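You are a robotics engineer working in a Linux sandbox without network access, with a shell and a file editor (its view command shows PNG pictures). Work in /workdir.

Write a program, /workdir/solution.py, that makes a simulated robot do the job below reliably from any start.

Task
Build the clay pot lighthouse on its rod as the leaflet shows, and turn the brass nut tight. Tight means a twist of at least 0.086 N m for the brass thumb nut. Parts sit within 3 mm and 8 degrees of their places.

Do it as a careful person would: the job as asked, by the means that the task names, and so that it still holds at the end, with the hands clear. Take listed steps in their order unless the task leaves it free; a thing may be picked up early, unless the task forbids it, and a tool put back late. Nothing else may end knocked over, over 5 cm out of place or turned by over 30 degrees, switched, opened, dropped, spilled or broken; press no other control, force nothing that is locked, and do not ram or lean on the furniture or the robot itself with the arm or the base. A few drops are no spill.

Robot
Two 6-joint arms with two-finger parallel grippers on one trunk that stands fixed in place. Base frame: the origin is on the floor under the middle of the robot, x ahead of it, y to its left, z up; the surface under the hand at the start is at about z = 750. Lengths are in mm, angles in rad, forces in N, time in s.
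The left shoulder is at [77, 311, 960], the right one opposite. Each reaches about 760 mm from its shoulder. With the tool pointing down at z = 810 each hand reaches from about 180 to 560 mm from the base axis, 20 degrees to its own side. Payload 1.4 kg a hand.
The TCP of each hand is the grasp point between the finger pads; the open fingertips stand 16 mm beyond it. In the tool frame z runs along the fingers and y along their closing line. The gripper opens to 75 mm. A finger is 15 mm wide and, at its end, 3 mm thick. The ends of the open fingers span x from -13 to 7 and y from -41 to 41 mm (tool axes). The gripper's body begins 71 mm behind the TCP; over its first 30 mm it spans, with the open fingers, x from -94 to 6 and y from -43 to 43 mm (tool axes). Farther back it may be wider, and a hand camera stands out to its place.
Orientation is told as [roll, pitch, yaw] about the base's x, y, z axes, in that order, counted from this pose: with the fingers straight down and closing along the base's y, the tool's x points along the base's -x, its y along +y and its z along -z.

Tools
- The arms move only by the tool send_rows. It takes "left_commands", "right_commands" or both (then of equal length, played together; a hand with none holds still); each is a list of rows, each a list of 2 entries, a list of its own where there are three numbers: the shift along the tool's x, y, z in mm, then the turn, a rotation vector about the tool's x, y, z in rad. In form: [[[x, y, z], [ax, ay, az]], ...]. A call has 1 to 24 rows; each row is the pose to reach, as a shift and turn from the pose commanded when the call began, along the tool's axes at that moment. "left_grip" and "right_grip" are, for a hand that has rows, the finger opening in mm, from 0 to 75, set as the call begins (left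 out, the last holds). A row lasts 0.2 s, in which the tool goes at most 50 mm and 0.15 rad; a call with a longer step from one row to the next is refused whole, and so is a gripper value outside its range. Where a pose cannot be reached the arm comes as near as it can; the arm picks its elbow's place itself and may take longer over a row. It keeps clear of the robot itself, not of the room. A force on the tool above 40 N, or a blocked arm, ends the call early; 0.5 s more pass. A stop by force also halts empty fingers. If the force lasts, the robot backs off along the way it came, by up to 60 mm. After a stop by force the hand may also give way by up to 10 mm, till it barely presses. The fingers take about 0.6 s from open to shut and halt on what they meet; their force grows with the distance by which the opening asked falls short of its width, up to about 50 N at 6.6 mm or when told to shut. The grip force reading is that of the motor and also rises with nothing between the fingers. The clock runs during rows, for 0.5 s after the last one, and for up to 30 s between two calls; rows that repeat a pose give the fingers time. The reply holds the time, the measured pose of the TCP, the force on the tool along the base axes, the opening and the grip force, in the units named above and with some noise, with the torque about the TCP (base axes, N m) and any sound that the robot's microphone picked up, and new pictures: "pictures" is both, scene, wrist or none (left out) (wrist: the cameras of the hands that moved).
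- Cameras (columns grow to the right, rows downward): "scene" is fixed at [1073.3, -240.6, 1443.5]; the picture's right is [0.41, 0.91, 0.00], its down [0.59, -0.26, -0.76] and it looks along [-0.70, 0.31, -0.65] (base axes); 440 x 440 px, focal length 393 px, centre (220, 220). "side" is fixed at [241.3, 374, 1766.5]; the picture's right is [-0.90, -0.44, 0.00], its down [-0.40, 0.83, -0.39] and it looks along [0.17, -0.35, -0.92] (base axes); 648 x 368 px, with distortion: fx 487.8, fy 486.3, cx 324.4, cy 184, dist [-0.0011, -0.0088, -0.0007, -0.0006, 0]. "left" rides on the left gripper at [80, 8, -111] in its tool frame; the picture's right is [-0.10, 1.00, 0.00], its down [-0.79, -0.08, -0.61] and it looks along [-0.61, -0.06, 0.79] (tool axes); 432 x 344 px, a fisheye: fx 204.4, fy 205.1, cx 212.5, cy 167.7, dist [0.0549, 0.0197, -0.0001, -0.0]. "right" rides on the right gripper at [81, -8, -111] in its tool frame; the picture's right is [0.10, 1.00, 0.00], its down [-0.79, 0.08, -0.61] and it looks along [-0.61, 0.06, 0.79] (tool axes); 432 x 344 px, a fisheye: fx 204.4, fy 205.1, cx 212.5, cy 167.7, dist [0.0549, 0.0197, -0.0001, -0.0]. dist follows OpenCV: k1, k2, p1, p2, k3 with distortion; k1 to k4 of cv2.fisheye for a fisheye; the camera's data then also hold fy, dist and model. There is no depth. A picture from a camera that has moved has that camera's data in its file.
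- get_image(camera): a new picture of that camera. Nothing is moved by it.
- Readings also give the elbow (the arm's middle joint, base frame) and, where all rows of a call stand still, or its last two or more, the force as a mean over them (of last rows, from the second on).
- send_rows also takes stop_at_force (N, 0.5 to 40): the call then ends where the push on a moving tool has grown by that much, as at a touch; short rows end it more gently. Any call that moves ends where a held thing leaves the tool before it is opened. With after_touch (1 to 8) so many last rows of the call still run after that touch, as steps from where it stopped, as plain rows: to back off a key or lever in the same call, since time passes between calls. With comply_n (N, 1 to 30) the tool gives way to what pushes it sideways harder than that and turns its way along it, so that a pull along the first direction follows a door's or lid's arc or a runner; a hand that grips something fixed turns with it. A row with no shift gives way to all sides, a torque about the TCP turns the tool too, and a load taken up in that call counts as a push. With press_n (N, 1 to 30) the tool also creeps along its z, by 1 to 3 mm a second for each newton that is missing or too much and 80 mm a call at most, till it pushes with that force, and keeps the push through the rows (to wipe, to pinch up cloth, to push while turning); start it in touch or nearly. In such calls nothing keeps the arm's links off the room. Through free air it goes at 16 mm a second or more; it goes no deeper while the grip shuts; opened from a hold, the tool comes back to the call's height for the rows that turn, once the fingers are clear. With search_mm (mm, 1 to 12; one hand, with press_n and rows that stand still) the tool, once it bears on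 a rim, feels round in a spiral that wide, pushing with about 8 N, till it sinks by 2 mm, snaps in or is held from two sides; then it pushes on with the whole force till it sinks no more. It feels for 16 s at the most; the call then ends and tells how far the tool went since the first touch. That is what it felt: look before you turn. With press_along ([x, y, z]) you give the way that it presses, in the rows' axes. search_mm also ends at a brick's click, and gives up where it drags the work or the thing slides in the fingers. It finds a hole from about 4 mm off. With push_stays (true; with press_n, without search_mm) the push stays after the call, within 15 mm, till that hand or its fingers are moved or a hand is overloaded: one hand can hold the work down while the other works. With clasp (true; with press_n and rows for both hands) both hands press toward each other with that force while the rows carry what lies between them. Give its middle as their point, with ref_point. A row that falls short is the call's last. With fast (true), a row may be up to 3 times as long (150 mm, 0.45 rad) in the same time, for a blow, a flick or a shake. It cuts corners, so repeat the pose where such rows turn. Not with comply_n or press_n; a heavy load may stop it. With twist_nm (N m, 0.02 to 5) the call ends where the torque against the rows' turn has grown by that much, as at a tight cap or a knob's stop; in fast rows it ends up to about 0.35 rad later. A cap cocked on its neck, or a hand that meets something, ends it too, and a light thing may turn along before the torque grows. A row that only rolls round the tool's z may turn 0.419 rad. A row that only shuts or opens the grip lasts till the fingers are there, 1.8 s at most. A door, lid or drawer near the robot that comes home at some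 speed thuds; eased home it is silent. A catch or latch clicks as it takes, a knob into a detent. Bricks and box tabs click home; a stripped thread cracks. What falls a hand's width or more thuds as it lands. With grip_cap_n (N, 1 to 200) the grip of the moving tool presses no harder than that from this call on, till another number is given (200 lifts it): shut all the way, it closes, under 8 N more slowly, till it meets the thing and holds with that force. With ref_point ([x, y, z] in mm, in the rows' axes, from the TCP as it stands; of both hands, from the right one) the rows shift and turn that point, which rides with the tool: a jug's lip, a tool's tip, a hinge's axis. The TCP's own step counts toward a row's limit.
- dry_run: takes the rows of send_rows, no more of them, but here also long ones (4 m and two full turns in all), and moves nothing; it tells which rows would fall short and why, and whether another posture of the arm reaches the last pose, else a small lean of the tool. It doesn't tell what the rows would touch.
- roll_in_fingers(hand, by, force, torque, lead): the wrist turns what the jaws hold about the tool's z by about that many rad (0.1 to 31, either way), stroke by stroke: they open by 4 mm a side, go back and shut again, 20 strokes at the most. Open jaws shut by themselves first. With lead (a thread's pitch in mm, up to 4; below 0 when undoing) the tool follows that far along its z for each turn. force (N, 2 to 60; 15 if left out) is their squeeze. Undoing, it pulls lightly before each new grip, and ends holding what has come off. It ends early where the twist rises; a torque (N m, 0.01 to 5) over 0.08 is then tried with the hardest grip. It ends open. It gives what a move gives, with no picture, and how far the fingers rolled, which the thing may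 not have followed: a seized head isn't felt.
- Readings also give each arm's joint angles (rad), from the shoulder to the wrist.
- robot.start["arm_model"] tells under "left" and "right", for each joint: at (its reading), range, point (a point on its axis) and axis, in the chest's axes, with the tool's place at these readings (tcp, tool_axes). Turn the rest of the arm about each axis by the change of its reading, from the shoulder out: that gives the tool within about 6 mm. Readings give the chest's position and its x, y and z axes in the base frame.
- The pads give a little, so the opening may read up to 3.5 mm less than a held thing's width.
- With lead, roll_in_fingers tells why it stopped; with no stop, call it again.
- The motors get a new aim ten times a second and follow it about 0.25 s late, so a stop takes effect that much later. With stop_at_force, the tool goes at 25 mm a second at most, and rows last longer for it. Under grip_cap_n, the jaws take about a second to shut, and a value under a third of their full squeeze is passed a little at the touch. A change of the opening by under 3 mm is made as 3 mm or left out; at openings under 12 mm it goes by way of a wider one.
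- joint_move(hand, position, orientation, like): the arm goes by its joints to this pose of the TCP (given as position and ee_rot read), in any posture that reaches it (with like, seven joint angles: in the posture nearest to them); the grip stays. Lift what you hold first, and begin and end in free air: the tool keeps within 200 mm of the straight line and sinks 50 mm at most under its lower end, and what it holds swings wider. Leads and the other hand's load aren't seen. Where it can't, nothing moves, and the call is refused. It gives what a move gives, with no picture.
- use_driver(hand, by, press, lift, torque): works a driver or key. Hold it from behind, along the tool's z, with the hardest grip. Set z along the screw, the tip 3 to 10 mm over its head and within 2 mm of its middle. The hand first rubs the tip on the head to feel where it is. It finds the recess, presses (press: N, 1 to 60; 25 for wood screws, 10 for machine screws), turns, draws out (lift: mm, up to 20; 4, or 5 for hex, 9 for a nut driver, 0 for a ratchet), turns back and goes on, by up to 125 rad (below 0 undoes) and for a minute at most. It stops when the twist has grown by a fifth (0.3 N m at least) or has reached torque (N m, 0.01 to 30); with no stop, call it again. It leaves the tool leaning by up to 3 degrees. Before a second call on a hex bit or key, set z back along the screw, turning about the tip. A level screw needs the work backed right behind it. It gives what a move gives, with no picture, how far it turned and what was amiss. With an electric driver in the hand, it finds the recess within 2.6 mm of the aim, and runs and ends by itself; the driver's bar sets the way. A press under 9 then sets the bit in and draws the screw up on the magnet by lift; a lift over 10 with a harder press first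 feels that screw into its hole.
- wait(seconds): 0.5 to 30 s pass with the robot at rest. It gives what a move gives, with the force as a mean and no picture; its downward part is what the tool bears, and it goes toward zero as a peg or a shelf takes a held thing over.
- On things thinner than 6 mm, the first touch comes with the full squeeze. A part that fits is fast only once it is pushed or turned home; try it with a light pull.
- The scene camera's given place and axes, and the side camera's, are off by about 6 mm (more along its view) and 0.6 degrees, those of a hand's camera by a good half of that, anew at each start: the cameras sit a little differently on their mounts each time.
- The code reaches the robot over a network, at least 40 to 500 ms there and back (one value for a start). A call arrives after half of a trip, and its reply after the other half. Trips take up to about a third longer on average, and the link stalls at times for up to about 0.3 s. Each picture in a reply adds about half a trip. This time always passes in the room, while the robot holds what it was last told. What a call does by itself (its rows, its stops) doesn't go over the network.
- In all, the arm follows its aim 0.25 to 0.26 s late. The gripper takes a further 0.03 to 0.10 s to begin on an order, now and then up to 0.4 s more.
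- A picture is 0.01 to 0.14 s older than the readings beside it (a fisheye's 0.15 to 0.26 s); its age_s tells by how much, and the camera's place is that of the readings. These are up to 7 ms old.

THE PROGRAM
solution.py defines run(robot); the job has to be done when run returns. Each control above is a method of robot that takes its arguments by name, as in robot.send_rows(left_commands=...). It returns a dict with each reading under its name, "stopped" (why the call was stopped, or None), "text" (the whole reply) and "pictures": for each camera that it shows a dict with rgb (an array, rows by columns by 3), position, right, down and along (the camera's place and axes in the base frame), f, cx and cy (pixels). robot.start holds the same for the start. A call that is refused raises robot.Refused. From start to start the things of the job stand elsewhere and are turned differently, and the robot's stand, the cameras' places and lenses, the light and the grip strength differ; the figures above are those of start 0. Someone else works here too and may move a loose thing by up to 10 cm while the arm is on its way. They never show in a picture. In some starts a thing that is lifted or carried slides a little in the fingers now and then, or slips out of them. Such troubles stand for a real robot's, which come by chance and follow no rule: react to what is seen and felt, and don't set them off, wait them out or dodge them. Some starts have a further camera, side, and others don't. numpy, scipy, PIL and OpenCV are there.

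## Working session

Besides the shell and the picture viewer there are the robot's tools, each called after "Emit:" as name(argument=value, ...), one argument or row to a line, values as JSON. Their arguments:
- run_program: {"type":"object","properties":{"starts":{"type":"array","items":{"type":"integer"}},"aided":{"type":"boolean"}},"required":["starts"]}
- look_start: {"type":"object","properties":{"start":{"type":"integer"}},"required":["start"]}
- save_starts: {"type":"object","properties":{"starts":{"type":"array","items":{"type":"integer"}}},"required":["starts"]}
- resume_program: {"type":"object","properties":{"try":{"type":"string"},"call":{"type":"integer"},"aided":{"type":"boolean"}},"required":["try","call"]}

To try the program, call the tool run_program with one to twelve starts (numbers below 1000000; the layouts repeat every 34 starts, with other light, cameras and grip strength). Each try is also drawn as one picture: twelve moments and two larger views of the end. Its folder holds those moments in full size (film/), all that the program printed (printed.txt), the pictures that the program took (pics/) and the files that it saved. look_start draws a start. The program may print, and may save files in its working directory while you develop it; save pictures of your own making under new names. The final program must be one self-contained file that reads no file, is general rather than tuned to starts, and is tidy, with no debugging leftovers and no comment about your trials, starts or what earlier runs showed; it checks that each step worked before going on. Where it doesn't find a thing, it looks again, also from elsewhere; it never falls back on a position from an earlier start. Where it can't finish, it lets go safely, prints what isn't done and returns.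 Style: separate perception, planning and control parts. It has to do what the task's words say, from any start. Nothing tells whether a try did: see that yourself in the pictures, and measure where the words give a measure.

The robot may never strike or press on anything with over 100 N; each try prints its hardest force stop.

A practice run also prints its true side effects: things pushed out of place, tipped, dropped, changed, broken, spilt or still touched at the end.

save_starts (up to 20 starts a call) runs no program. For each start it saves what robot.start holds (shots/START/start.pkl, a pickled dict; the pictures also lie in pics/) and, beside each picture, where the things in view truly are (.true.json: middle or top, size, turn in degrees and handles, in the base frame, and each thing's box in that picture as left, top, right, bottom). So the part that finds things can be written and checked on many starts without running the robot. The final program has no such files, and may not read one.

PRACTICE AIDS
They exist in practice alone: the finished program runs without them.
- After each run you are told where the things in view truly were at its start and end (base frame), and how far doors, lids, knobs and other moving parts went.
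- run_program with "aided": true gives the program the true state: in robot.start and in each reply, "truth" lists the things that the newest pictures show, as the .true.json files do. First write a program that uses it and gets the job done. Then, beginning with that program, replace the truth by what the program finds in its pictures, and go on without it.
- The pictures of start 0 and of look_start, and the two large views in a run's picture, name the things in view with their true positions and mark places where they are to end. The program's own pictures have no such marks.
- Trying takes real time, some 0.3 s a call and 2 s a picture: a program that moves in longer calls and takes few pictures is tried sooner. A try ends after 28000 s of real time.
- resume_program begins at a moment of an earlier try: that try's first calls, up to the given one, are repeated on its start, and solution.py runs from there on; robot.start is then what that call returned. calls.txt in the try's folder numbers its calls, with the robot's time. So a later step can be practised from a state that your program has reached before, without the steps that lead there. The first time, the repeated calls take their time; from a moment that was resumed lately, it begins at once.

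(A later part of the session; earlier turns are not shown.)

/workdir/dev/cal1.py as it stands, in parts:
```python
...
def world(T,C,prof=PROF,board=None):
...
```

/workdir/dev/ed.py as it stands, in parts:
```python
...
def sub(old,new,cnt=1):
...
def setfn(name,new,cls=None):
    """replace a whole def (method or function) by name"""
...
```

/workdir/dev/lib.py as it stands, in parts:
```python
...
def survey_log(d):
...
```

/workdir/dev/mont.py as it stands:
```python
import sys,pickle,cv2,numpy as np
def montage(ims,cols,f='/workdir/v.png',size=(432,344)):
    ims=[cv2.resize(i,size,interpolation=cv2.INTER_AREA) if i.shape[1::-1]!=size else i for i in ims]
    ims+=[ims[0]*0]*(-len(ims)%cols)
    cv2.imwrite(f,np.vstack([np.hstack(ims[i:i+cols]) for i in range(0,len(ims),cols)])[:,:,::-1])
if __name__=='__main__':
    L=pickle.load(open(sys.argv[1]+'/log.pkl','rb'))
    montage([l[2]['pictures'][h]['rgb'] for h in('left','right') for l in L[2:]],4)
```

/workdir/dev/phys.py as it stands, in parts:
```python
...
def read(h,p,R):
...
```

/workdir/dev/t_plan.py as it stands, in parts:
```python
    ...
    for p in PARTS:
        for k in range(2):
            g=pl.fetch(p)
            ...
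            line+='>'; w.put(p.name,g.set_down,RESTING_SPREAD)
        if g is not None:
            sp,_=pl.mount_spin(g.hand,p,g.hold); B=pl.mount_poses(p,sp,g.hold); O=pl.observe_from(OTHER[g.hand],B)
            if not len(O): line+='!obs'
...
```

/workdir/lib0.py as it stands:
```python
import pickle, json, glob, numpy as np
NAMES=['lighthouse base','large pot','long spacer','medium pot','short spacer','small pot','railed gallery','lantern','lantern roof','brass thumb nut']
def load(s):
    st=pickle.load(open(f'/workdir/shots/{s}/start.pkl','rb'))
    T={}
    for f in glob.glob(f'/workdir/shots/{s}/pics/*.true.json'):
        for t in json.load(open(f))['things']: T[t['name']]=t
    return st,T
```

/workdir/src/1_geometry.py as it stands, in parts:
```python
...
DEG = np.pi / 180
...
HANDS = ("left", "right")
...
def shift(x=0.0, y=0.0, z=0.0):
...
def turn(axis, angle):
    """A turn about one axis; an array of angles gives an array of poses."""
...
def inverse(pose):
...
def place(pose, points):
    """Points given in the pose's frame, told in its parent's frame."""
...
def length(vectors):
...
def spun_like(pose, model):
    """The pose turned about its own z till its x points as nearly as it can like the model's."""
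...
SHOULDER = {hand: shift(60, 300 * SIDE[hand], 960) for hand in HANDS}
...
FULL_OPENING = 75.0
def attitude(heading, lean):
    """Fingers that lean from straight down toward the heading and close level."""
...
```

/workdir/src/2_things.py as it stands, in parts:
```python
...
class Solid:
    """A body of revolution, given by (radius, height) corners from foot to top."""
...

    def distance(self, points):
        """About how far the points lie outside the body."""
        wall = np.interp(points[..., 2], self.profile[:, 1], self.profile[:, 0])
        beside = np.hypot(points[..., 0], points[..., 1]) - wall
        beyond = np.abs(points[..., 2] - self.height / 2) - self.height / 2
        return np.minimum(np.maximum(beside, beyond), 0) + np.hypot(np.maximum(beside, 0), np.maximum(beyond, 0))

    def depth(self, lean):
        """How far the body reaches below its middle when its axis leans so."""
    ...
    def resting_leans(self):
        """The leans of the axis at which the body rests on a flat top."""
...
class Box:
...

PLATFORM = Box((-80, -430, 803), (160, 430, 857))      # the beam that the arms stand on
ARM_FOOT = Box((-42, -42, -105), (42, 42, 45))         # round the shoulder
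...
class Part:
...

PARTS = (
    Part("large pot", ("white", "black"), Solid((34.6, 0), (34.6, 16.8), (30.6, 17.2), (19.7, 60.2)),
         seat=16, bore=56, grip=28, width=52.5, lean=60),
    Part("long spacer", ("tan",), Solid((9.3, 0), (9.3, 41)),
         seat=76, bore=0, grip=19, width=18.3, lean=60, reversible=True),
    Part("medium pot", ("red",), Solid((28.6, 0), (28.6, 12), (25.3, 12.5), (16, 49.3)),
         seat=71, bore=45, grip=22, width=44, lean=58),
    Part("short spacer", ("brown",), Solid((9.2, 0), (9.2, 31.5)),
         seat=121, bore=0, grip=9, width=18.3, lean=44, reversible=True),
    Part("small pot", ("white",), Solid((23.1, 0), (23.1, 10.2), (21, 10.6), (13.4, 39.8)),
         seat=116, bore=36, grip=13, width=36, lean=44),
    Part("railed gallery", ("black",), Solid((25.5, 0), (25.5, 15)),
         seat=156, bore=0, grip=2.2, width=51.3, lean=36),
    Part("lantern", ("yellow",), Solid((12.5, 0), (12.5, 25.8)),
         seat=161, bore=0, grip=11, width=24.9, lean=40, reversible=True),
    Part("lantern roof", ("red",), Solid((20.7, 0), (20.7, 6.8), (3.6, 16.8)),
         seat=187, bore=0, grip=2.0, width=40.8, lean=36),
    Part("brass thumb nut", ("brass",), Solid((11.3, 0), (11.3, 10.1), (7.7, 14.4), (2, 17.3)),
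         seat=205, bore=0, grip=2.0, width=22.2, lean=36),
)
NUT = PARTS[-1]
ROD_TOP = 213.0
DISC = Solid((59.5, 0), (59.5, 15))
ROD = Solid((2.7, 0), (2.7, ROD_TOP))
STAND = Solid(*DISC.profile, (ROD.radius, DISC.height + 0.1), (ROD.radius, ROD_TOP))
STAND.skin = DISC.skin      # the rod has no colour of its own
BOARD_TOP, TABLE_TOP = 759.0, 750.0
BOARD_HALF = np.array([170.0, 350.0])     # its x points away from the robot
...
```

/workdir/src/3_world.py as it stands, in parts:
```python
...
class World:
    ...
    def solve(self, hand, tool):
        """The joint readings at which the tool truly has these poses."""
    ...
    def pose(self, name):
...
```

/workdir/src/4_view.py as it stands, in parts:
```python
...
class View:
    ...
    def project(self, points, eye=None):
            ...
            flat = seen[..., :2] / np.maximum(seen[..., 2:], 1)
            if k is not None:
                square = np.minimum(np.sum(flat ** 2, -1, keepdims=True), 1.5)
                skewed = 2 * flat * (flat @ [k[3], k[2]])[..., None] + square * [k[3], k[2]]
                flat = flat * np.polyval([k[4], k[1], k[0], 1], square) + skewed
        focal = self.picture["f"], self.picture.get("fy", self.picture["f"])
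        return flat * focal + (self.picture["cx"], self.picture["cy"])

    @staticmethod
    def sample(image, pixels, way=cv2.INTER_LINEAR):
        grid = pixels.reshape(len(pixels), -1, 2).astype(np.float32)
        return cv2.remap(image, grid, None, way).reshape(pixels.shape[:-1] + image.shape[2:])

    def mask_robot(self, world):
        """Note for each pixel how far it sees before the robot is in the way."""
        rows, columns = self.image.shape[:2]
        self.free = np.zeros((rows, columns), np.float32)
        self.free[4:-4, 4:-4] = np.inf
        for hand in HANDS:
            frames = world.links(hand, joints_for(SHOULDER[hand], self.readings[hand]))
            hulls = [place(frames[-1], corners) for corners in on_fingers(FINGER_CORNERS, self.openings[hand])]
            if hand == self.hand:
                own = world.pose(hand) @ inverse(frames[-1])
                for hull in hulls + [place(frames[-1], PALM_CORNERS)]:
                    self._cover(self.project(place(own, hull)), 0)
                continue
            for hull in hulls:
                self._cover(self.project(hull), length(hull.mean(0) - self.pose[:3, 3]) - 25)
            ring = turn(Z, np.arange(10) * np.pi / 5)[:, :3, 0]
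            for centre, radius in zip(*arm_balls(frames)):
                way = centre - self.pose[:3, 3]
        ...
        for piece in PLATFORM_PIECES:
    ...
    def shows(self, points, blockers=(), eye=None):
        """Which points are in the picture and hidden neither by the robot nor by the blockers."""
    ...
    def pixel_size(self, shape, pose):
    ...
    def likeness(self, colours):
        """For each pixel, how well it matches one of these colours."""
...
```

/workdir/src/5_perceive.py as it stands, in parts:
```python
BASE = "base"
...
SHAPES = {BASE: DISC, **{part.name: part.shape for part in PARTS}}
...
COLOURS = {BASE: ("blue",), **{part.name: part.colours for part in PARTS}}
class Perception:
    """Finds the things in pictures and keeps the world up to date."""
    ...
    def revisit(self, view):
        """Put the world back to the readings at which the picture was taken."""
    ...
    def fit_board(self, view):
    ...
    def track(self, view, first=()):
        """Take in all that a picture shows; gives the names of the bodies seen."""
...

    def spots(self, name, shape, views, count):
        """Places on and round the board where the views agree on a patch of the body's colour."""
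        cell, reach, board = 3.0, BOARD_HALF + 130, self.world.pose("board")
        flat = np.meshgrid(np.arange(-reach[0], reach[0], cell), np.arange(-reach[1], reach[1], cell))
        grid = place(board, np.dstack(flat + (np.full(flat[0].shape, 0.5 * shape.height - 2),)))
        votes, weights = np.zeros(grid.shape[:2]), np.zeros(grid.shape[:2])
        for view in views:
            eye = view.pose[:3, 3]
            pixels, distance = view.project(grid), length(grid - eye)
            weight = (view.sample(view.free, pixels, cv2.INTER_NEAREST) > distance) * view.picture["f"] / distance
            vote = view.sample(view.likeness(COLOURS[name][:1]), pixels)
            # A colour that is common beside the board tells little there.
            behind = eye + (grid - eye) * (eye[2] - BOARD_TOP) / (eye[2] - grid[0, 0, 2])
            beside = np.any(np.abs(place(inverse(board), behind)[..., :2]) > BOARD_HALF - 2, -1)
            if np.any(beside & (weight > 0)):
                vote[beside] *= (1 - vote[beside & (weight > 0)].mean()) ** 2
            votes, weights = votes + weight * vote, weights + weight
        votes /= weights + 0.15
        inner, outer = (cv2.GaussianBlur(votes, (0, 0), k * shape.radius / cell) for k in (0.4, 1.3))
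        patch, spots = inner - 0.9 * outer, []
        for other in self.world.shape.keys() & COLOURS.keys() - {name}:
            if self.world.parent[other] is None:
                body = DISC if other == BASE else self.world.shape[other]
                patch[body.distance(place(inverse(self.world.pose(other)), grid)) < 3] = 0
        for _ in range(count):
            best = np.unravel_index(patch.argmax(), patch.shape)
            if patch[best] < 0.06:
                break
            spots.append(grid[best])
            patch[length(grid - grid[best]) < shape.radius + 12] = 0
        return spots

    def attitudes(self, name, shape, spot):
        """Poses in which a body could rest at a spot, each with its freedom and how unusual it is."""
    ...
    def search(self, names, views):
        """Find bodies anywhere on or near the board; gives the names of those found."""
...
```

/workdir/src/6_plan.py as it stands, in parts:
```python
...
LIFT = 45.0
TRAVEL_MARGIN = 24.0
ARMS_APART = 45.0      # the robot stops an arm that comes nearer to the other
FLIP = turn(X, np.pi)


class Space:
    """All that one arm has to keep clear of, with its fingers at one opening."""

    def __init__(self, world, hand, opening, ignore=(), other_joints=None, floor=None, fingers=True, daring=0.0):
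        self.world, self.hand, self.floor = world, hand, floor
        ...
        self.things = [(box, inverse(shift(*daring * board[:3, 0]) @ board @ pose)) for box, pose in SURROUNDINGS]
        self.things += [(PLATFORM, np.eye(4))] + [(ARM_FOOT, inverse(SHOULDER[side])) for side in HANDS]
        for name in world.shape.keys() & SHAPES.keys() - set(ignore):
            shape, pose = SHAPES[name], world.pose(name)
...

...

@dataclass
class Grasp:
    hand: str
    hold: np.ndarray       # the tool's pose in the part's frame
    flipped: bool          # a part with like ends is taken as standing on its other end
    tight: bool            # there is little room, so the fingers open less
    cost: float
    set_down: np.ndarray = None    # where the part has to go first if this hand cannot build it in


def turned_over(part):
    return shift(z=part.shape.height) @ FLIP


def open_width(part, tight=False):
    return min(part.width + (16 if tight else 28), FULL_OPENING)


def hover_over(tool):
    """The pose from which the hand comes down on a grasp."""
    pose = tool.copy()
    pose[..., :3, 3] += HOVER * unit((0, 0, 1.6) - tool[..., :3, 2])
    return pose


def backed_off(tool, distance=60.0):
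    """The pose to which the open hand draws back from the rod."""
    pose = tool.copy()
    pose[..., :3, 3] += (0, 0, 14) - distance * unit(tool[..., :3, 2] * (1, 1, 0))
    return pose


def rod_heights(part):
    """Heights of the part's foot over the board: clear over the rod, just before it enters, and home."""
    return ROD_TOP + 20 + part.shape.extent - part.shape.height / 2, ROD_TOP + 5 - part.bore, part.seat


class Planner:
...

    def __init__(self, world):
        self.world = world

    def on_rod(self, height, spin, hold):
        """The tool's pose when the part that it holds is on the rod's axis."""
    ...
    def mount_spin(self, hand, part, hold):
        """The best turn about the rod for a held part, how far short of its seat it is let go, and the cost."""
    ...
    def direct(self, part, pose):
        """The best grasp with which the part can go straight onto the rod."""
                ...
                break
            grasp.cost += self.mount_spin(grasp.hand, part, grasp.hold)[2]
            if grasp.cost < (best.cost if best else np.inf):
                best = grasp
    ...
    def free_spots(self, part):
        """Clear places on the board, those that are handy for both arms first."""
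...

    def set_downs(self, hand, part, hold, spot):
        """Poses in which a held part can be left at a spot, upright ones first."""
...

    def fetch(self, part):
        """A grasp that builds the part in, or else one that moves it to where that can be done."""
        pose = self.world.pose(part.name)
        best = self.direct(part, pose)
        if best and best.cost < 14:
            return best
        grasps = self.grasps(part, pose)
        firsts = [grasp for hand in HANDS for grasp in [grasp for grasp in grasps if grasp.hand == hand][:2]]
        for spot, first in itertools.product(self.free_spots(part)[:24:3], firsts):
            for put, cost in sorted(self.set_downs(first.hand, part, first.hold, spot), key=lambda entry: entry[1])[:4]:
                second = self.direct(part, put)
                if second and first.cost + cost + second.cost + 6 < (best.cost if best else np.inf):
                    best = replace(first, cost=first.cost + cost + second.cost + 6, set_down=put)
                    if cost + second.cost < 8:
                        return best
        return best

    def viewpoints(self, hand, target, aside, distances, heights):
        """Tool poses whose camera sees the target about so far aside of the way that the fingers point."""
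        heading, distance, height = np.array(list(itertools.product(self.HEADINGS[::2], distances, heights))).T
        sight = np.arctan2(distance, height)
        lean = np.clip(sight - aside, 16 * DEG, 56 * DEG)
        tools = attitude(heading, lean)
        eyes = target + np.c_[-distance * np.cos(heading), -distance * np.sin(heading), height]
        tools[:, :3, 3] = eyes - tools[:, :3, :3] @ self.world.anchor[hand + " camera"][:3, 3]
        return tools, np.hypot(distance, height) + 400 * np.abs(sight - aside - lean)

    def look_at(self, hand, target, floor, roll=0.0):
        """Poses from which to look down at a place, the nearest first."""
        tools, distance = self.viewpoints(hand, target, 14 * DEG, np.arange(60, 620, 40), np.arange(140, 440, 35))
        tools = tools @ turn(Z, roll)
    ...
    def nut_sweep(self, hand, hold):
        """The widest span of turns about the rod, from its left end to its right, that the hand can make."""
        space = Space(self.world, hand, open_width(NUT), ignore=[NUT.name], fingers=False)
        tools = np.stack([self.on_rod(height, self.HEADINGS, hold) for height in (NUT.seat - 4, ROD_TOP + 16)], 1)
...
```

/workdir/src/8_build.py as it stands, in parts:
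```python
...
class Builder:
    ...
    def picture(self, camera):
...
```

```bash
cd /workdir; ls runs | tr '\n' ' '; echo; (timeout 500 python3 dev/t_det.py runs/021_start13 runs/021_start17 > /tmp/d1.txt 2>&1 & timeout 500 python3 dev/t_det.py runs/021_start2 runs/021_start6 > /tmp/d2.txt 2>&1; wait); cut -c1-330 /tmp/d1.txt /tmp/d2.txt
```

```text
003_start29 004_start29 005_start10 006_start10 007_start10 008_start10 009_start10 010_start10 011_start10 012_start10 013_start10 014_start10 015_start10 016_start10 017_start10 018_start10 019_start10 020_start10 021_start13 021_start17 021_start2 021_start6 022_start0 023_start1 023_start10 023_start25 023_start3 024_start1 024_start10 024_start25 024_start3 025_start10 026_start25 027_start1 028_start10 029_start10 030_start10 
runs/021_start13 1 11 ['large pot e[-10.   1.   2.] tilt 25/14', 'long spacer e[12. -2. -7.] tilt 90/62', 'short spacer e[ 0. -0.  0.] tilt 90/90']
   large p 0.54 0.71 0.52 0.36 0.13 0.11 | long sp 0.30 0.52 0.08 0.88 0.12 0.27 | medium  1.18 | short s 1.04 | small p 1.17 | railed  1.04 | lantern 1.22 | lantern 1.31 | brass t 0.96 0.63 0.56 0.54 0.54 0.59
   1 ['large pot e[-3.  1. -1.] tilt 17/14', 'long spacer e[ 5. -2. -1.] tilt 90/62', 'short spacer e[-0. -0.  1.] tilt 88/90'] found 125 missed [('long sp', 'ri')]
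runs/021_start17 1 12 ['brass thumb nut e[1. 1. 0.] tilt 15/43']
   large p 1.13 | long sp 1.14 | medium  1.17 | short s 0.73 0.88 0.15 0.11 0.17 0.52 | small p 0.83 0.54 0.60 0.53 0.56 0.58 | railed  0.97 0.55 0.54 0.35 0.53 0.37 | lantern 1.22 | lantern 1.26 | brass t 0.58 0.48 0.88 0.59 0.59 0.43
   2 ['brass thumb nut e[1. 1. 1.] tilt 17/43'] found 133 missed [('brass t', 'le')]
runs/021_start2 1 10 ['large pot e[ 0.  0. -1.] tilt 13/12', 'short spacer e[ 1. -0.  1.] tilt 90/90']
   large p 0.58 0.91 0.66 0.22 | long sp 1.13 | medium  1.18 | short s 0.77 0.92 0.17 0.54 0.43 0.14 | small p 1.16 | railed  1.20 | lantern 0.38 1.16 | lantern 1.33 | brass t 0.87 0.58 0.67 0.40 0.54 0.64
   2 ['large pot e[-0.  1. -1.] tilt 12/12', 'short spacer e[ 1. -1.  2.] tilt 89/90'] found 127 missed []
runs/021_start6 1 10 ['large pot e[-1. -1. -2.] tilt 14/14', 'lantern roof e[ 0. -1.  1.] tilt 0/24', 'brass thumb nut e[ 2. -3. -0.] tilt 0/0']
   large p 0.66 0.92 0.56 0.35 0.37 0.30 | long sp 1.07 | medium  1.15 | short s 0.61 1.02 | small p 1.17 | railed  1.10 | lantern 1.12 | lantern 1.06 | brass t 0.88 0.64 0.52 0.58 0.42 0.22
   2 ['large pot e[-1.  0. -0.] tilt 14/14', 'lantern roof e[-0. -3.  2.] tilt 0/24'] found 121 missed []
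```

```bash
cd /workdir; cp -r src /tmp/src_024; python3 - <<'E'
import sys; sys.path.insert(0,'dev')
from ed import *
s=open('src/4_view.py').read()
a=s.index('    "white"'); b=s.index('}',a)
s=s[:a]+'''    "white": ((0.22, 0.14, -0.1), (0.05, 0.07, 0.42)),
    "black": ((0.17, 0.19, -1.0), (0.065, 0.09, 0.35)),
    "tan": ((0.34, -0.1, -0.27), (0.06, 0.085, 0.38)),
    "brown": ((0.45, -0.1, -0.88), (0.085, 0.1, 0.33)),
    "red": ((1.13, 0.08, -1.08), (0.21, 0.12, 0.4)),
    "yellow": ((0.34, -0.88, -0.03), (0.06, 0.33, 0.42)),
    "brass": ((0.42, -0.67, -0.4), (0.1, 0.27, 0.42)),
    "blue": ((-0.12, 0.5, -0.38), (0.075, 0.11, 0.37)),
'''+s[b:]
open('src/4_view.py','w').write(s)
s=open('src/2_things.py').read()
a=s.index('PARTS = ('); b=s.index('NUT = PARTS')
s=s[:a]+'''PARTS = (
    Part("large pot", ("white", "black"), Solid((35.4, 0), (34.5, 16.2), (30.7, 16.5), (20.2, 59.5)),
         seat=16, bore=56, grip=28, width=52, lean=60),
    Part("long spacer", ("tan",), Solid((9.4, 0), (9.4, 40.4)),
         seat=76, bore=0, grip=19, width=18, lean=60, reversible=True),
    Part("medium pot", ("red",), Solid((29, 0), (28.6, 12.9), (25.3, 13.2), (16.4, 49.3)),
         seat=71, bore=45, grip=22, width=43, lean=58),
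    Part("short spacer", ("brown",), Solid((9.3, 0), (9.3, 31.1)),
         seat=121, bore=0, grip=9, width=18, lean=44, reversible=True),
    Part("small pot", ("white",), Solid((23.7, 0), (23.1, 10.6), (20.3, 10.9), (13.5, 39.8)),
         seat=116, bore=36, grip=2.2, width=46, lean=46),
    Part("railed gallery", ("black",), Solid((25.8, 0), (25.8, 14.4)),
         seat=156, bore=0, grip=2.2, width=51, lean=36),
    Part("lantern", ("yellow",), Solid((12.6, 0), (12.6, 25.7)),
         seat=161, bore=0, grip=11, width=24.5, lean=40, reversible=True),
    Part("lantern roof", ("red",), Solid((20.7, 0), (20.8, 7.4), (4.5, 17.5)),
         seat=187, bore=0, grip=2.0, width=40.5, lean=36),
    Part("brass thumb nut", ("brass",), Solid((11.5, 0), (11.7, 9.4), (7.1, 14.3), (1.5, 16.9)),
         seat=205, bore=0, grip=2.0, width=22, lean=36),
)
'''+s[b:]
s=s.replace('Solid((59.5, 0), (59.5, 15))','Solid((59.9, 0), (59.9, 14.6))').replace('ROD = Solid((2.7, 0), (2.7, ROD_TOP))','ROD = Solid((2.6, 0), (2.6, ROD_TOP))').replace('DISC.height + 0.1','DISC.height + 0.2')
open('src/2_things.py','w').write(s)
E
(timeout 500 python3 dev/t_det.py runs/021_start13 runs/021_start17 > /tmp/d1.txt 2>&1 & timeout 500 python3 dev/t_det.py runs/021_start2 runs/021_start6 > /tmp/d2.txt 2>&1; wait); cut -c1-330 /tmp/d1.txt /tmp/d2.txt
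```

```text
runs/021_start13 1 11 ['large pot e[-9.  0.  3.] tilt 23/14', 'long spacer e[-0.  1.  1.] tilt 65/62', 'short spacer e[ 0. -0.  0.] tilt 90/90']
   large p 0.53 0.72 0.52 0.36 0.12 0.11 | long sp 0.52 0.91 0.06 0.63 1.06 | medium  1.20 | short s 1.02 | small p 1.17 | railed  1.02 | lantern 1.24 | lantern 1.31 | brass t 0.96 0.66 0.54 0.46 0.38 0.48
   2 ['large pot e[-1.  1.  0.] tilt 15/14', 'long spacer e[1. 0. 1.] tilt 62/62', 'short spacer e[-0. -0.  1.] tilt 90/90'] found 126 missed []
runs/021_start17 1 11 ['brass thumb nut e[ 4.  2. -6.] tilt 152/43']
   large p 1.13 | long sp 1.09 | medium  1.17 | short s 0.55 0.78 0.50 0.11 0.29 0.37 | small p 0.57 0.85 0.60 0.59 0.55 0.60 | railed  0.96 0.59 0.56 0.36 0.56 0.59 | lantern 1.23 | lantern 1.25 | brass t 0.59 0.88 0.41 0.57 0.59 0.36
   2 ['brass thumb nut e[ 3.  2. -4.] tilt 152/43'] found 132 missed [('brass t', 'le'), ('brass t', 'le')]
runs/021_start2 1 10 ['large pot e[-0.  1. -1.] tilt 12/12', 'short spacer e[-37. 664.   3.] tilt 90/90']
   large p 0.53 0.91 0.65 0.22 | long sp 1.10 | medium  1.21 | short s 0.64 0.25 0.50 0.18 0.20 0.36 | small p 1.16 | railed  1.19 | lantern 0.45 1.17 | lantern 1.34 | brass t 0.89 0.66 0.54 0.58 0.34 0.65
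   2 ['large pot e[-0.  1. -0.] tilt 12/12', 'short spacer e[-40. 666.  -2.] tilt 90/90'] found 117 missed [('short s', 'si'), ('short s', 'le'), ('short s', 'le'), ('short s', 'le'), ('short s', 'ri'), ('short s', 'le'), ('short s', 'le')]
runs/021_start6 1 11 ['large pot e[-1. -0. -1.] tilt 14/14', 'lantern roof e[-1.  0.  1.] tilt 23/24']
   large p 0.62 0.54 0.36 0.31 0.93 0.32 | long sp 0.97 0.51 0.23 0.57 0.47 0.55 | medium  1.17 | short s 1.01 | small p 1.18 | railed  1.11 | lantern 1.12 | lantern 1.23 | brass t 0.92 0.67 0.44 0.61 0.35 0.10
   2 ['large pot e[-1.  0. -0.] tilt 14/14', 'lantern roof e[-1. -0.  1.] tilt 22/24'] found 120 missed []
```

```bash
cd /workdir; cat > /tmp/a.py <<'E'
exec(open('/workdir/dev/lib.py').read())
per,V,T,ff=survey_log('runs/021_start2'); w=per.world
for v in V: per.revisit(v); per.fit_board(v)
per.search([BASE],V); w.cov*=2
for v in V: per.revisit(v); per.track(v)
n='short spacer'; c=np.array(T[n]['centre']); print(T[n])
print([ (s-c).round() for s in per.spots(n,SHAPES[n],V,14)])
ims=[]
for v in V:
    if not v.shows(c[None])[0]: continue
    u=v.project(c[None])[0]; r=int(45/v.pixel_size(SHAPES[n],shift(*c)))
    M=np.float32([[80/r,0,80-80/r*u[0]],[0,80/r,80-80/r*u[1]]])
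    a=cv2.warpAffine(v.picture['rgb'],M,(160,160),flags=cv2.INTER_CUBIC); b=cv2.warpAffine((255*v.likeness(('brown',))).astype(np.uint8),M,(160,160))
    ims+=[np.vstack([a,np.dstack([b]*3)])]; print(v.camera,v.sample(v.tones,u[None])[0], r)
cv2.imwrite('v.png',np.hstack(ims[:8])[...,::-1])
E
python3 /tmp/a.py
```

```text
{'name': 'short spacer', 'centre': [551.0, -207.0, 759.0], 'size': [19.0, 19.0, 32.0], 'yaw': 90.0, 'tilt': 90, 'foot_top_z': [748.0, 770.0]}
[array([-148.,  356.,   14.]), array([-407.,  364.,   14.]), array([-23., 662.,  14.]), array([-407.,  466.,   14.]), array([-407.,  415.,   14.]), array([-406., -242.,   14.]), array([-407.,  490.,   14.]), array([-407.,  547.,   14.]), array([ 8.,  2., 14.]), array([-406., -125.,   14.]), array([-406.,  -92.,   14.]), array([-407.,  517.,   14.]), array([-406., -200.,   14.]), array([-407.,  388.,   14.])]
scene camera [ 0.49 -0.06 -0.44] 20
side camera [ 0.41  0.08 -0.28] 15
right camera [ 0.48 -0.01 -0.68] 19
left camera [ 0.42  0.08 -0.48] 16
right camera [ 0.49 -0.06 -0.76] 17
left camera [ 0.4   0.06 -0.53] 12
scene camera [ 0.51 -0.07 -0.48] 20
right camera [ 0.43  0.04 -0.33] 21
right camera [ 0.47 -0.02 -0.41] 23
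left camera [ 0.82  0.12 -0.46] 13
right camera [ 0.41  0.08 -0.3 ] 21
left camera [ 0.43  0.04 -0.66] 14
scene camera [ 0.51 -0.05 -0.49] 20
right camera [ 0.42  0.04 -0.4 ] 20
left camera [ 0.43  0.02 -0.62] 14
right camera [ 0.47  0.01 -0.66] 19
```

View /workdir/v.png

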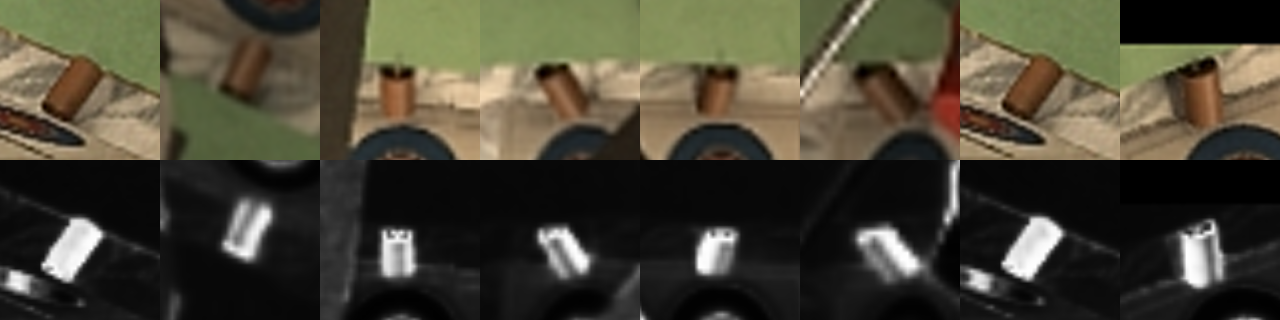

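```bash
cd /workdir; python3 - <<'E'
import sys; sys.path.insert(0,'dev')
from ed import *
setfn('spots','''    def spots(self, name, shape, views, count):
        """Places on and round the board where the views agree on a patch of the body's colour."""
        cell, reach, board = 3.0, BOARD_HALF + 130, self.world.pose("board")
        flat = np.dstack(np.meshgrid(np.arange(-reach[0], reach[0], cell), np.arange(-reach[1], reach[1], cell)))
        off_board = np.clip(np.max(np.abs(flat) - BOARD_HALF, -1) / shape.radius, 0, 1)
        heights = min(shape.height / 2 - 2, shape.radius) - (BOARD_TOP - TABLE_TOP) * off_board
        grid = place(board, np.dstack([flat, heights]))
        votes, weights = np.zeros(grid.shape[:2]), np.zeros(grid.shape[:2])
        for view in views:
            eye = view.pose[:3, 3]
            pixels, distance = view.project(grid), length(grid - eye)
            weight = (view.sample(view.free, pixels, cv2.INTER_NEAREST) > distance) * view.picture["f"] / distance
            vote = view.sample(view.likeness(COLOURS[name][:1]), pixels)
            # A colour that is common beside the board tells little there.
            behind = eye + (grid - eye) * (eye[2] - BOARD_TOP) / (eye[2] - grid[..., 2:])
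            beside = np.any(np.abs(place(inverse(board), behind)[..., :2]) > BOARD_HALF - 2, -1)
            if np.any(beside & (weight > 0)):
                vote[beside] *= (1 - vote[beside & (weight > 0)].mean()) ** 2
            votes, weights = votes + weight * vote, weights + weight
        votes /= weights + 0.15
        inner, outer = (cv2.GaussianBlur(votes, (0, 0), k * shape.radius / cell) for k in (0.4, 1.3))
        patch, spots = (inner - 0.9 * outer) * (grid[..., 0] > PLATFORM_FRONT + 5), []
        for other in self.world.shape.keys() & COLOURS.keys() - {name}:
            if self.world.parent[other] is None:
                patch[SHAPES[other].distance(place(inverse(self.world.pose(other)), grid)) < 3] = 0
        for _ in range(count):
            best = np.unravel_index(patch.argmax(), patch.shape)
            if patch[best] < 0.06:
                break
            spots.append(grid[best])
            patch[length(grid - grid[best]) < shape.radius + 12] = 0
        return spots
''')
sub('PLATFORM = Box((-80, -430, 803), (160, 430, 857))      # the beam that the arms stand on','PLATFORM_FRONT = 160.0\nPLATFORM = Box((-80, -430, 803), (PLATFORM_FRONT, 430, 857))      # the beam that the arms stand on')
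E
(timeout 500 python3 dev/t_det.py runs/021_start13 runs/021_start17 > /tmp/d1.txt 2>&1 & timeout 500 python3 dev/t_det.py runs/021_start2 runs/021_start6 > /tmp/d2.txt 2>&1; wait); cut -c1-330 /tmp/d1.txt /tmp/d2.txt; python3 - <<'E'
import sys; sys.path.insert(0,'/workdir'); 
from lib0 import load
import numpy as np
xs=[]
for s in range(34):
    st,T=load(s)
    xs+=[(t['centre'][0],t['centre'][1],s,n) for n,t in T.items() if any(k in n for k in('pot','spacer','lantern','gallery','nut'))]
print(sorted(xs)[:10]); print(sorted(xs)[-10:])
E
```

```text
runs/021_start13 1 11 ['large pot e[-9.  0.  3.] tilt 23/14', 'long spacer e[0. 1. 1.] tilt 65/62', 'short spacer e[ 0. -0. -0.] tilt 90/90']
   large p 0.53 0.72 0.52 0.36 0.12 0.11 | long sp 1.00 0.52 1.06 | medium  1.20 | short s 1.03 | small p 1.17 | railed  1.02 | lantern 1.24 | lantern 1.31 | brass t 0.96 0.66 0.55 0.48 0.46 0.10
   2 ['large pot e[-1.  1.  0.] tilt 15/14', 'long spacer e[1. 0. 1.] tilt 62/62', 'short spacer e[ 0. -0.  0.] tilt 91/90'] found 126 missed []
runs/021_start17 1 12 ['brass thumb nut e[ 4.  2. -5.] tilt 154/43']
   large p 1.13 | long sp 1.09 | medium  1.17 | short s 0.55 0.79 0.50 0.76 0.10 0.32 | small p 0.57 0.85 0.60 0.59 0.55 0.60 | railed  0.96 0.59 0.56 0.56 0.59 0.37 | lantern 1.23 | lantern 1.25 | brass t 0.59 0.90 0.41 0.57 0.59 0.10
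   2 ['brass thumb nut e[ 3.  2. -4.] tilt 153/43'] found 132 missed [('brass t', 'le'), ('brass t', 'le')]
runs/021_start2 1 11 ['large pot e[-0.  1. -1.] tilt 12/12', 'short spacer e[ 1. -0.  1.] tilt 90/90']
   large p 0.53 0.91 0.65 0.22 | long sp 1.10 | medium  1.21 | short s 0.63 0.85 0.99 0.51 0.22 0.11 | small p 1.16 | railed  1.19 | lantern 0.45 1.17 | lantern 1.34 | brass t 0.89 0.66 0.54 0.58 0.56 0.64
   2 ['large pot e[-0.  1. -0.] tilt 12/12', 'short spacer e[ 1. -1.  1.] tilt 89/90'] found 127 missed []
runs/021_start6 1 12 ['large pot e[-1. -0. -1.] tilt 14/14', 'lantern roof e[-1.  0.  1.] tilt 23/24']
   large p 0.62 0.54 0.93 0.34 0.23 0.17 | long sp 0.97 0.51 0.09 0.05 0.55 0.08 | medium  1.17 | short s 1.01 | small p 1.18 | railed  1.11 | lantern 1.12 | lantern 1.23 | brass t 0.92 0.67 0.44 0.61 0.58 0.09
   2 ['large pot e[-1.  0. -0.] tilt 14/14', 'lantern roof e[-1. -0.  1.] tilt 22/24'] found 120 missed []
[(172.0, -478.0, 6, 'short spacer'), (185.0, 183.0, 24, 'small pot'), (201.0, -290.0, 1, 'short spacer'), (202.0, -16.0, 12, 'short spacer'), (209.0, -9.0, 29, 'long spacer'), (209.0, 191.0, 21, 'large pot'), (209.0, 308.0, 12, 'small pot'), (213.0, 412.0, 8, 'lantern'), (215.0, -305.0, 21, 'railed gallery'), (215.0, -135.0, 11, 'brass thumb nut')]
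[(678.0, -388.0, 27, 'medium pot'), (680.0, -64.0, 6, 'lantern'), (709.0, -42.0, 19, 'pot lighthouse leaflet'), (715.0, -50.0, 20, 'pot lighthouse leaflet'), (715.0, -50.0, 26, 'pot lighthouse leaflet'), (715.0, -50.0, 30, 'pot lighthouse leaflet'), (715.0, 0.0, 14, 'pot lighthouse leaflet'), (715.0, 100.0, 13, 'pot lighthouse leaflet'), (724.0, 295.0, 28, 'lantern'), (760.0, 79.0, 32, 'brass thumb nut')]
```

```bash
cd /workdir; python3 - <<'E'
import sys; sys.path.insert(0,'dev')
from ed import *
# ---------------- planning
s=open('src/6_plan.py').read()
a=s.index('@dataclass\nclass Grasp'); b=s.index('def hover_over')
s=s[:a]+'''@dataclass
class Grasp:
    part: Part
    hand: str
    pose: np.ndarray       # the part's; one with like ends may be taken as standing on its other end
    hold: np.ndarray       # the tool's pose in the part's frame
    width: float           # of the part between the fingers
    opening: float         # of the fingers on their way down
    cost: float
    set_down: np.ndarray = None    # where the part is to be left, if it is not built in at once

    @property
    def tool(self):
        return self.pose @ self.hold

    def on(self, pose):
        """The same grasp on the part at a newly seen pose."""
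        if self.part.reversible and pose[:3, 2] @ self.pose[:3, 2] < 0:
            pose = pose @ turned_over(self.part)
        return replace(self, pose=spun_like(pose, self.pose))


def turned_over(part):
    return shift(z=part.shape.height) @ FLIP


def open_width(width, tight=False):
    return min(width + (17 if tight else 28), FULL_OPENING)


def is_endwise(hold):
    """Whether the fingers close along the part's axis."""
    return abs(hold[2, 1]) > 0.7


'''+s[b:]
open('src/6_plan.py','w').write(s)
sub('''        self.things += [(PLATFORM, np.eye(4))] + [(ARM_FOOT, inverse(SHOULDER[side])) for side in HANDS]
''','''        self.things += [(PLATFORM.grown(BODY_MARGIN - daring / 2), np.eye(4))]
        self.things += [(ARM_FOOT.grown(BODY_MARGIN - daring / 2), inverse(SHOULDER[side])) for side in HANDS]
''')
sub('''ARMS_APART = 45.0      # the robot stops an arm that comes nearer to the other
''','''ARMS_APART = 45.0      # the robot stops an arm that comes nearer to the other
BODY_MARGIN = 16.0     # or nearer than this to its trunk
''')
sub('''    def distance(self, points):
        out = np.abs(points - self.middle) - self.half
''','''    def grown(self, margin):
        return Box(self.middle - self.half - margin, self.middle + self.half + margin)

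    def distance(self, points):
        out = np.abs(points - self.middle) - self.half
''')
setfn('__init__','''    def __init__(self, world):
        self.world = world
        self.failed = []      # grasps that have not worked; others are tried first
''','Planner')
setfn('_holds','''    @staticmethod
    def _holds(part):
        """Widths at which a part can be held, each with holds and their costs; the spin about its axis is left open."""
        backs = (0, 4, 8, 11)

        def across(leans, grip):
            for lean, back in itertools.product(leans, backs):
                cosine, sine = np.cos(lean * DEG), np.sin(lean * DEG)
                height = grip + max(16 - back, 0) * max(cosine, 0) + 6.5 * sine
                cost = min(((lean - part.lean) / 9) ** 2, 4 + abs(lean - part.lean) / 15) + (back / 6) ** 2
                yield shift(z=height) @ attitude(0, lean * DEG) @ shift(z=-back), cost

        yield part.width, list(across(np.r_[4:28:8, 28:68:4, 72:112:8], part.grip))
        if part.reversible:
            endwise = shift(*part.shape.middle) @ turn(X, np.pi / 2)
            yield part.shape.height, [(endwise @ shift(z=-back), 8 + (back / 6) ** 2) for back in backs]
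        else:
            yield 2 * part.shape.radius - 1, list(across(np.r_[116:180:12], 0))
''')
setfn('grasps','''    def _grasp_costs(self, hand, tools, space, tight):
        stages = np.stack([tools, hover_over(tools), shift(z=LIFT) @ tools], 1)
        wrist = np.nan_to_num(self.world.solve(hand, tools)[:, 4:])
        cost = space.cost(stages, least=5 if tight else 8) + 8 * tight
        for failed in self.failed:
            apart = length((tools - failed.tool)[:, :3].swapaxes(1, 2)) @ (0, 60, 120, 1)
            cost += 15 * np.exp(-np.square(apart / 50)) * (failed.hand == hand)
        return cost + np.square(tools[:, 2, 1] / 0.25) + 0.5 * np.sum(wrist ** 2, 1)

    def grasps(self, part, pose, tight=False):
        """For each hand and way to hold the part, the best grasp of it at this pose; cheapest first."""
        poses, found = [pose, pose @ turned_over(part)][:1 + part.reversible], []
        for (width, ways), hand, taken in itertools.product(self._holds(part), HANDS, poses):
            holds, own_cost = map(np.array, zip(*ways))
            spun, opening = turn(Z, self.HEADINGS) @ holds[:, None], open_width(width, tight)
            tools = taken @ spun
            from_above = (tools[..., 2, 2] < -0.3) & (np.abs(tools[..., 2, 1]) < 0.5)
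            if from_above.any():
                space = Space(self.world, hand, opening, ignore=[part.name], daring=20 * tight)
                cost = np.full(from_above.shape, np.inf)
                cost[from_above] = self._grasp_costs(hand, tools[from_above], space, tight)
                found += [Grasp(part, hand, taken, spun[k, row.argmin()], width, opening, row.min() + own_cost[k])
                          for k, row in enumerate(cost) if np.isfinite(row.min())]
        if not tight and min((grasp.cost for grasp in found), default=np.inf) > 8:
            found += self.grasps(part, pose, tight=True)
        return sorted(found, key=lambda grasp: grasp.cost)
''')
sub('''            grasp.cost += self.mount_spin(grasp.hand, part, grasp.hold)[2]
''','''            grasp.cost += np.inf if is_endwise(grasp.hold) else self.mount_spin(grasp.hand, part, grasp.hold)[2]
''')
setfn('set_downs','''    def set_downs(self, grasp, spot):
        """Poses in which a held part can be left at a spot, each with its cost; upright ones first."""
        shape = grasp.part.shape
        space = Space(self.world, grasp.hand, grasp.opening, ignore=[grasp.part.name])
        for lean in [lean for lean in shape.resting_leans() if lean < 2.1]:
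            for heading in (np.arange(-180, 180, 30) * DEG if lean > 0 else [0]):
                poses = (shift(*spot[:2], BOARD_TOP + shape.depth(lean)) @ turn(Z, heading) @ turn(Y, lean)
                         @ turn(Z, self.HEADINGS) @ shift(*-shape.middle))
                tools = poses @ grasp.hold
                cost = space.cost(np.stack([tools, hover_over(tools), shift(z=LIFT) @ tools], 1), least=7)
                cost += np.square(tools[:, 2, 1] / 0.25)
                if np.isfinite(cost.min()):
                    yield poses[cost.argmin()], cost.min()

    def put_aside(self, grasp):
        """The grasp with a free place at which to leave its part; None if there is none."""
        for spot in self.free_spots(grasp.part)[::2]:
            for pose, _ in self.set_downs(grasp, spot):
                return replace(grasp, set_down=pose)
        return None
''')
setfn('fetch','''    def fetch(self, part):
        """A grasp that builds the part in, or else one that moves it to where that can be done."""
        pose = self.world.pose(part.name)
        best = self.direct(part, pose)
        if best and best.cost < 14:
            return best
        grasps = self.grasps(part, pose)
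        firsts = [grasp for hand in HANDS for grasp in [grasp for grasp in grasps if grasp.hand == hand][:2]]
        for spot, first in itertools.product(self.free_spots(part)[:24:3], firsts):
            for put, cost in sorted(self.set_downs(first, spot), key=lambda entry: entry[1])[:4]:
                second = self.direct(part, put)
                if second and first.cost + cost + second.cost + 6 < (best.cost if best else np.inf):
                    best = replace(first, cost=first.cost + cost + second.cost + 6, set_down=put)
                    if cost + second.cost < 8:
                        return best
        return best or next(filter(None, map(self.put_aside, firsts)), None)

    def make_way(self, part):
        """A grasp that takes a close neighbour of the part away."""
        world = self.world
        middles = {other: place(world.pose(other.name), other.shape.middle)[0] for other in PARTS
                   if other.name in world.shape and world.parent[other.name] is None}
        gaps = {other: length(middle - middles[part]) - other.shape.extent - part.shape.extent
                for other, middle in middles.items() if other is not part}
        for other in sorted(gaps, key=gaps.get):
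            if gaps[other] < 90:
                for grasp in filter(None, map(self.put_aside, self.grasps(other, world.pose(other.name))[:3])):
                    return grasp
        return None
''')
sub('Space(self.world, hand, open_width(NUT), ignore=[NUT.name], fingers=False)','Space(self.world, hand, NUT.width, ignore=[NUT.name], fingers=False)')
E
sed -i 's/sp,_=pl.mount_spin(g.hand,p,g.hold); B=pl.mount_poses(p,sp,g.hold)/sp,sh,_=pl.mount_spin(g.hand,p,g.hold); B=pl.mount_poses(p,sp,g.hold,sh)/; s/if g is not None:$/if g is not None and g.set_down is None:/; s/for k in range(2):/for k in range(3):/' dev/t_plan.py
(timeout 560 python3 dev/t_plan.py $(seq 0 16) > /tmp/d1.txt 2>&1 & timeout 560 python3 dev/t_plan.py $(seq 17 33) > /tmp/d2.txt 2>&1; wait); cut -c1-330 /tmp/d1.txt /tmp/d2.txt
```

```text
0  l60:0 l56:1 r56:1 l44:0 l48:0 r48:2 l40:0 l36:0 l40:1 nut [120, 0] 3s
1  l60:0 l56:2 r60:1 l44:12 r48:0 l36:0 l40:0 r36:0 l36:0 nut [130, 130] 4s
2  l60:1 l56:1 r56:1 r88:27 r48:1 l36:0 l40:0 r36:0 l48:3 nut [130, 130] 19s
3  l60:0 r56:1 r56:1 r52:1 r52:1 l36:0 l40:0 l48:2 l36:2 nut [120, 0] 4s
4  l60:0 l56:1 r56:1 r44:0 r48:0 r36:0 l48:1 r48:2 r36:0 nut [15, 130] 4s
5  r60:0 l52:6 r60:0 r44:0 r48:0 r36:0 r40:0 r52:5 r36:0 nut [0, 105] 4s
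6  l64:1 r56:1 l60:1 r12:21 r48:0 r36:1 r48:1 r36:1 r44:8 nut [0, 130] 12s
7  l60:0 r60:0 r56:1 l44:0 l48:0 l36:0 l40:0 l36:0 l44:1 nut [130, 68] 4s
8  r60:0 l56:1 l56:4 l44:0 r48:0 r36:0 l4:14> r40:0 r36:0 r36:0 nut [60, 130] 5s
9  l60:0 l60:0 r56:1 l44:0 r48:0 r44:1 l52:7 l36:0 l36:1 nut [120, 68] 4s
10  l60:0 l56:1 r60:0 r44:0 r48:0 r36:0 l40:0 r36:0 r36:0 nut [90, 112] 4s
11  r60:0 r56:1 l56:1 r44:0 l48:0 l44:5 l52:4 r36:0 l44:3 nut [128, 112] 4s
12  l60:1 r56:1 l56:2 l44:10 r44:15 r36:1 l40:0 l36:0 r36:0 nut [130, 130] 13s
13  l60:0 l80:24 r60:1 r52:6 l48:0 r36:0 l40:1 l36:0 l36:0 nut [130, 105] 4s
14  r60:0 r56:1 r56:1 l48:0 l48:0 l36:0 NONE(lantern) l44:1 l44:2 nut [130, 0] 4s
15  l60:0 r56:1 l56:1 r44:0 l48:0 l36:0 l40:0 r60:11 r44:1 nut [120, 90] 4s
16  l60:0 l60:0 r60:0 r52:1 l48:0 l36:0 l40:0 l36:0 r40:11> l40:2 nut [105, 0] 6s
17  l60:1 l60:0 l56:1 r44:6> l44:0 l48:0 l36:0 l40:0 l36:0 r80:12 nut [128, 0] 5s
18  r60:0 r60:0 r60:0 r44:0 r48:0 r36:0 l52:18> r40:0 r36:0 r48:2 nut [0, 120] 6s
19  l60:0 l56:1 r56:7> l56:1 r88:25 l48:1 l52:6 l40:0 l36:0 l40:2 nut [120, 0] 20s
20  r60:1 r56:1 r60:0 r44:2 r48:1 r36:0 r40:0 r36:0 r36:0 nut [0, 120] 4s
21  r12:17> r60:0 l56:1 r60:0 l44:0 r48:0 l48:12 r40:0 r36:0 r36:0 nut [130, 130] 5s
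22  l60:1 r60:0 r60:0 l44:0 l48:0 l36:0 l40:0 l36:0 l80:11 nut [130, 0] 4s
23  l60:0 r56:1 l56:1 r44:0 l48:1 l36:0 l72:8 r36:0 r36:0 nut [130, 128] 4s
24  l60:0 l56:1 r60:1 r44:0 r64:22 l44:3 r40:0 r36:0 r36:0 nut [128, 105] 7s
25  r60:0 l56:1 r60:0 r44:0 l48:0 l36:0 l40:0 l36:0 r44:1 nut [130, 75] 4s
26  l60:0 l56:1 r60:1 l44:0 l48:1 l36:0 r40:0 l36:0 l36:1 nut [130, 82] 4s
27  l60:0 r56:1 r60:1 r44:0 r48:0 r40:0 l40:0 r40:0 r40:0 nut [130, 90] 3s
28  l60:0 r56:1 l56:1 r44:0 l48:0 r36:0 NONE(lantern) r36:0 r32:1 nut [98, 130] 3s
29  l60:0 r56:7 r60:0 l44:0 l48:0 l36:0 r44:0 l36:0 l36:0 nut [130, 60] 4s
30  l60:0 l56:1 l56:1 r88:18 l48:2 l48:2 l40:0 l36:0 l36:2 nut [128, 0] 23s
31  l60:1 l56:2 r56:1 r44:0 r48:0 r36:0 r96:28 l36:0 r36:0 nut [130, 112] 31s
32  l60:0 l72:5 r60:0 r44:0 r48:0 r36:0 l52:2 r36:1 NONE(brass thu) nut [0, 130] 3s
33  r60:0 l60:1 r60:1 r44:0 r48:0 r40:1 l52:4 l36:0 r40:0 nut [112, 90] 3s
```

```bash
cd /workdir; cat dev/t_why.py | head -40; cat > /tmp/a.py <<'E'
exec(open('/workdir/dev/lib.py').read())
ims=[]
for s,n in ((14,'lantern'),(28,'lantern'),(32,'brass thumb nut'),(31,'lantern'),(24,'small pot'),(6,'short spacer')):
    st,T=load(s); t=T[n]; per=Perception(st); c=np.array(t['centre']); b=T['green project board']
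    B=shift(*b['centre'][:2],759)@turn(Z,(b['yaw']+90)*DEG)
    print(s,t,'board local',place(inverse(B),c)[0].round(), [ (k,u['centre']) for k,u in T.items() if k!=n and length(np.array(u['centre'])-c)<130])
    v=per.view('scene',st['pictures']['scene']); u=v.project(c[None])[0]; r=60
    M=np.float32([[160/r,0,160-160/r*u[0]],[0,160/r,160-160/r*u[1]]])
    ims.append(cv2.warpAffine(v.picture['rgb'],M,(320,320),flags=cv2.INTER_CUBIC))
montage(ims,3)
E
python3 /tmp/a.py
```

```text
__name__='x'; exec(open('/workdir/dev/t_plan.py').read())
for a in sys.argv[1:]:
    s,k=map(int,a.split(':')); per=true_world(s); w=per.world; pl=Planner(w); p=PARTS[k]
    for q in PARTS[:k]: w.put(q.name,w.pose(BASE)@shift(z=q.seat),RESTING_SPREAD,BASE)
    pose=w.pose(p.name); c=place(pose,p.shape.middle)[0]; print(s,p.name,c.round(),'board',place(inverse(w.pose('board')),c)[0].round(),'axis',pose[:3,2].round(1),'grasps',len(pl.grasps(p,pose)))
    H=np.array([h for h,_ in pl._holds(p)]); sp=(turn(Z,pl.HEADINGS)@H[:,None]).reshape(-1,4,4)
    for h in HANDS:
        T=np.concatenate([pose@sp]+[pose@turned_over(p)@sp]*p.reversible); T=T[(T[:,2,2]<-.3)&(np.abs(T[:,2,1])<.5)]
        J=w.solve(h,np.stack([T,hover_over(T),shift(z=LIFT)@T],1)); ok=joint_room(J).min(1)>.04
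        if not ok.any(): print('  ',h,'no reach',(joint_room(J)[:,0]>.04).sum()); continue
        S=Space(w,h,open_width(p),ignore=[p.name]); g=S.clearance(J[ok]).min(1); b=g.argmax(); th=S.things; each=[]
        for t in [None]+th: S.things=[t] if t else []; each.append(S.clearance(J[ok][b]).min())
        print('  ',h,ok.sum(),'best',g[b].round(1),'ground',each[0].round(1),[(i,round(e)) for i,e in enumerate(each[1:]) if e<each[0]],'z',T[ok][b][:3,2].round(1))
14 {'name': 'lantern', 'centre': [609.0, 317.0, 763.0], 'size': [26.0, 26.0, 26.0], 'yaw': 88.0, 'tilt': 90, 'foot_top_z': [747.0, 778.0]} board local [194. 277.   4.] []
28 {'name': 'lantern', 'centre': [724.0, 295.0, 763.0], 'size': [26.0, 26.0, 26.0], 'yaw': -91.0, 'tilt': 90, 'foot_top_z': [745.0, 781.0], 'box': [180, 246, 189, 254]} board local [199. 215.   4.] []
32 {'name': 'brass thumb nut', 'centre': [760.0, 79.0, 760.0], 'size': [23.0, 23.0, 18.0], 'yaw': 42.0, 'tilt': 143, 'foot_top_z': [743.0, 777.0]} board local [195.   0.   1.] []
31 {'name': 'lantern', 'centre': [605.0, 4.0, 766.0], 'size': [26.0, 26.0, 26.0], 'yaw': -86.0, 'tilt': 68, 'foot_top_z': [747.0, 785.0]} board local [190. -86.   7.] [('railed gallery', [521.0, 22.0, 767.0])]
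24 {'name': 'small pot', 'centre': [185.0, 183.0, 777.0], 'size': [47.0, 47.0, 40.0], 'yaw': 115.0, 'tilt': 20, 'foot_top_z': [747.0, 806.0], 'box': [277, -1, 321, 39]} board local [-180.  193.   18.] []
6 {'name': 'short spacer', 'centre': [172.0, -478.0, 766.0], 'size': [19.0, 19.0, 32.0], 'yaw': -120.0, 'tilt': 0, 'foot_top_z': [750.0, 781.0]} board local [  91. -361.    7.] [('brass thumb nut', [231.0, -395.0, 768.0])]
```

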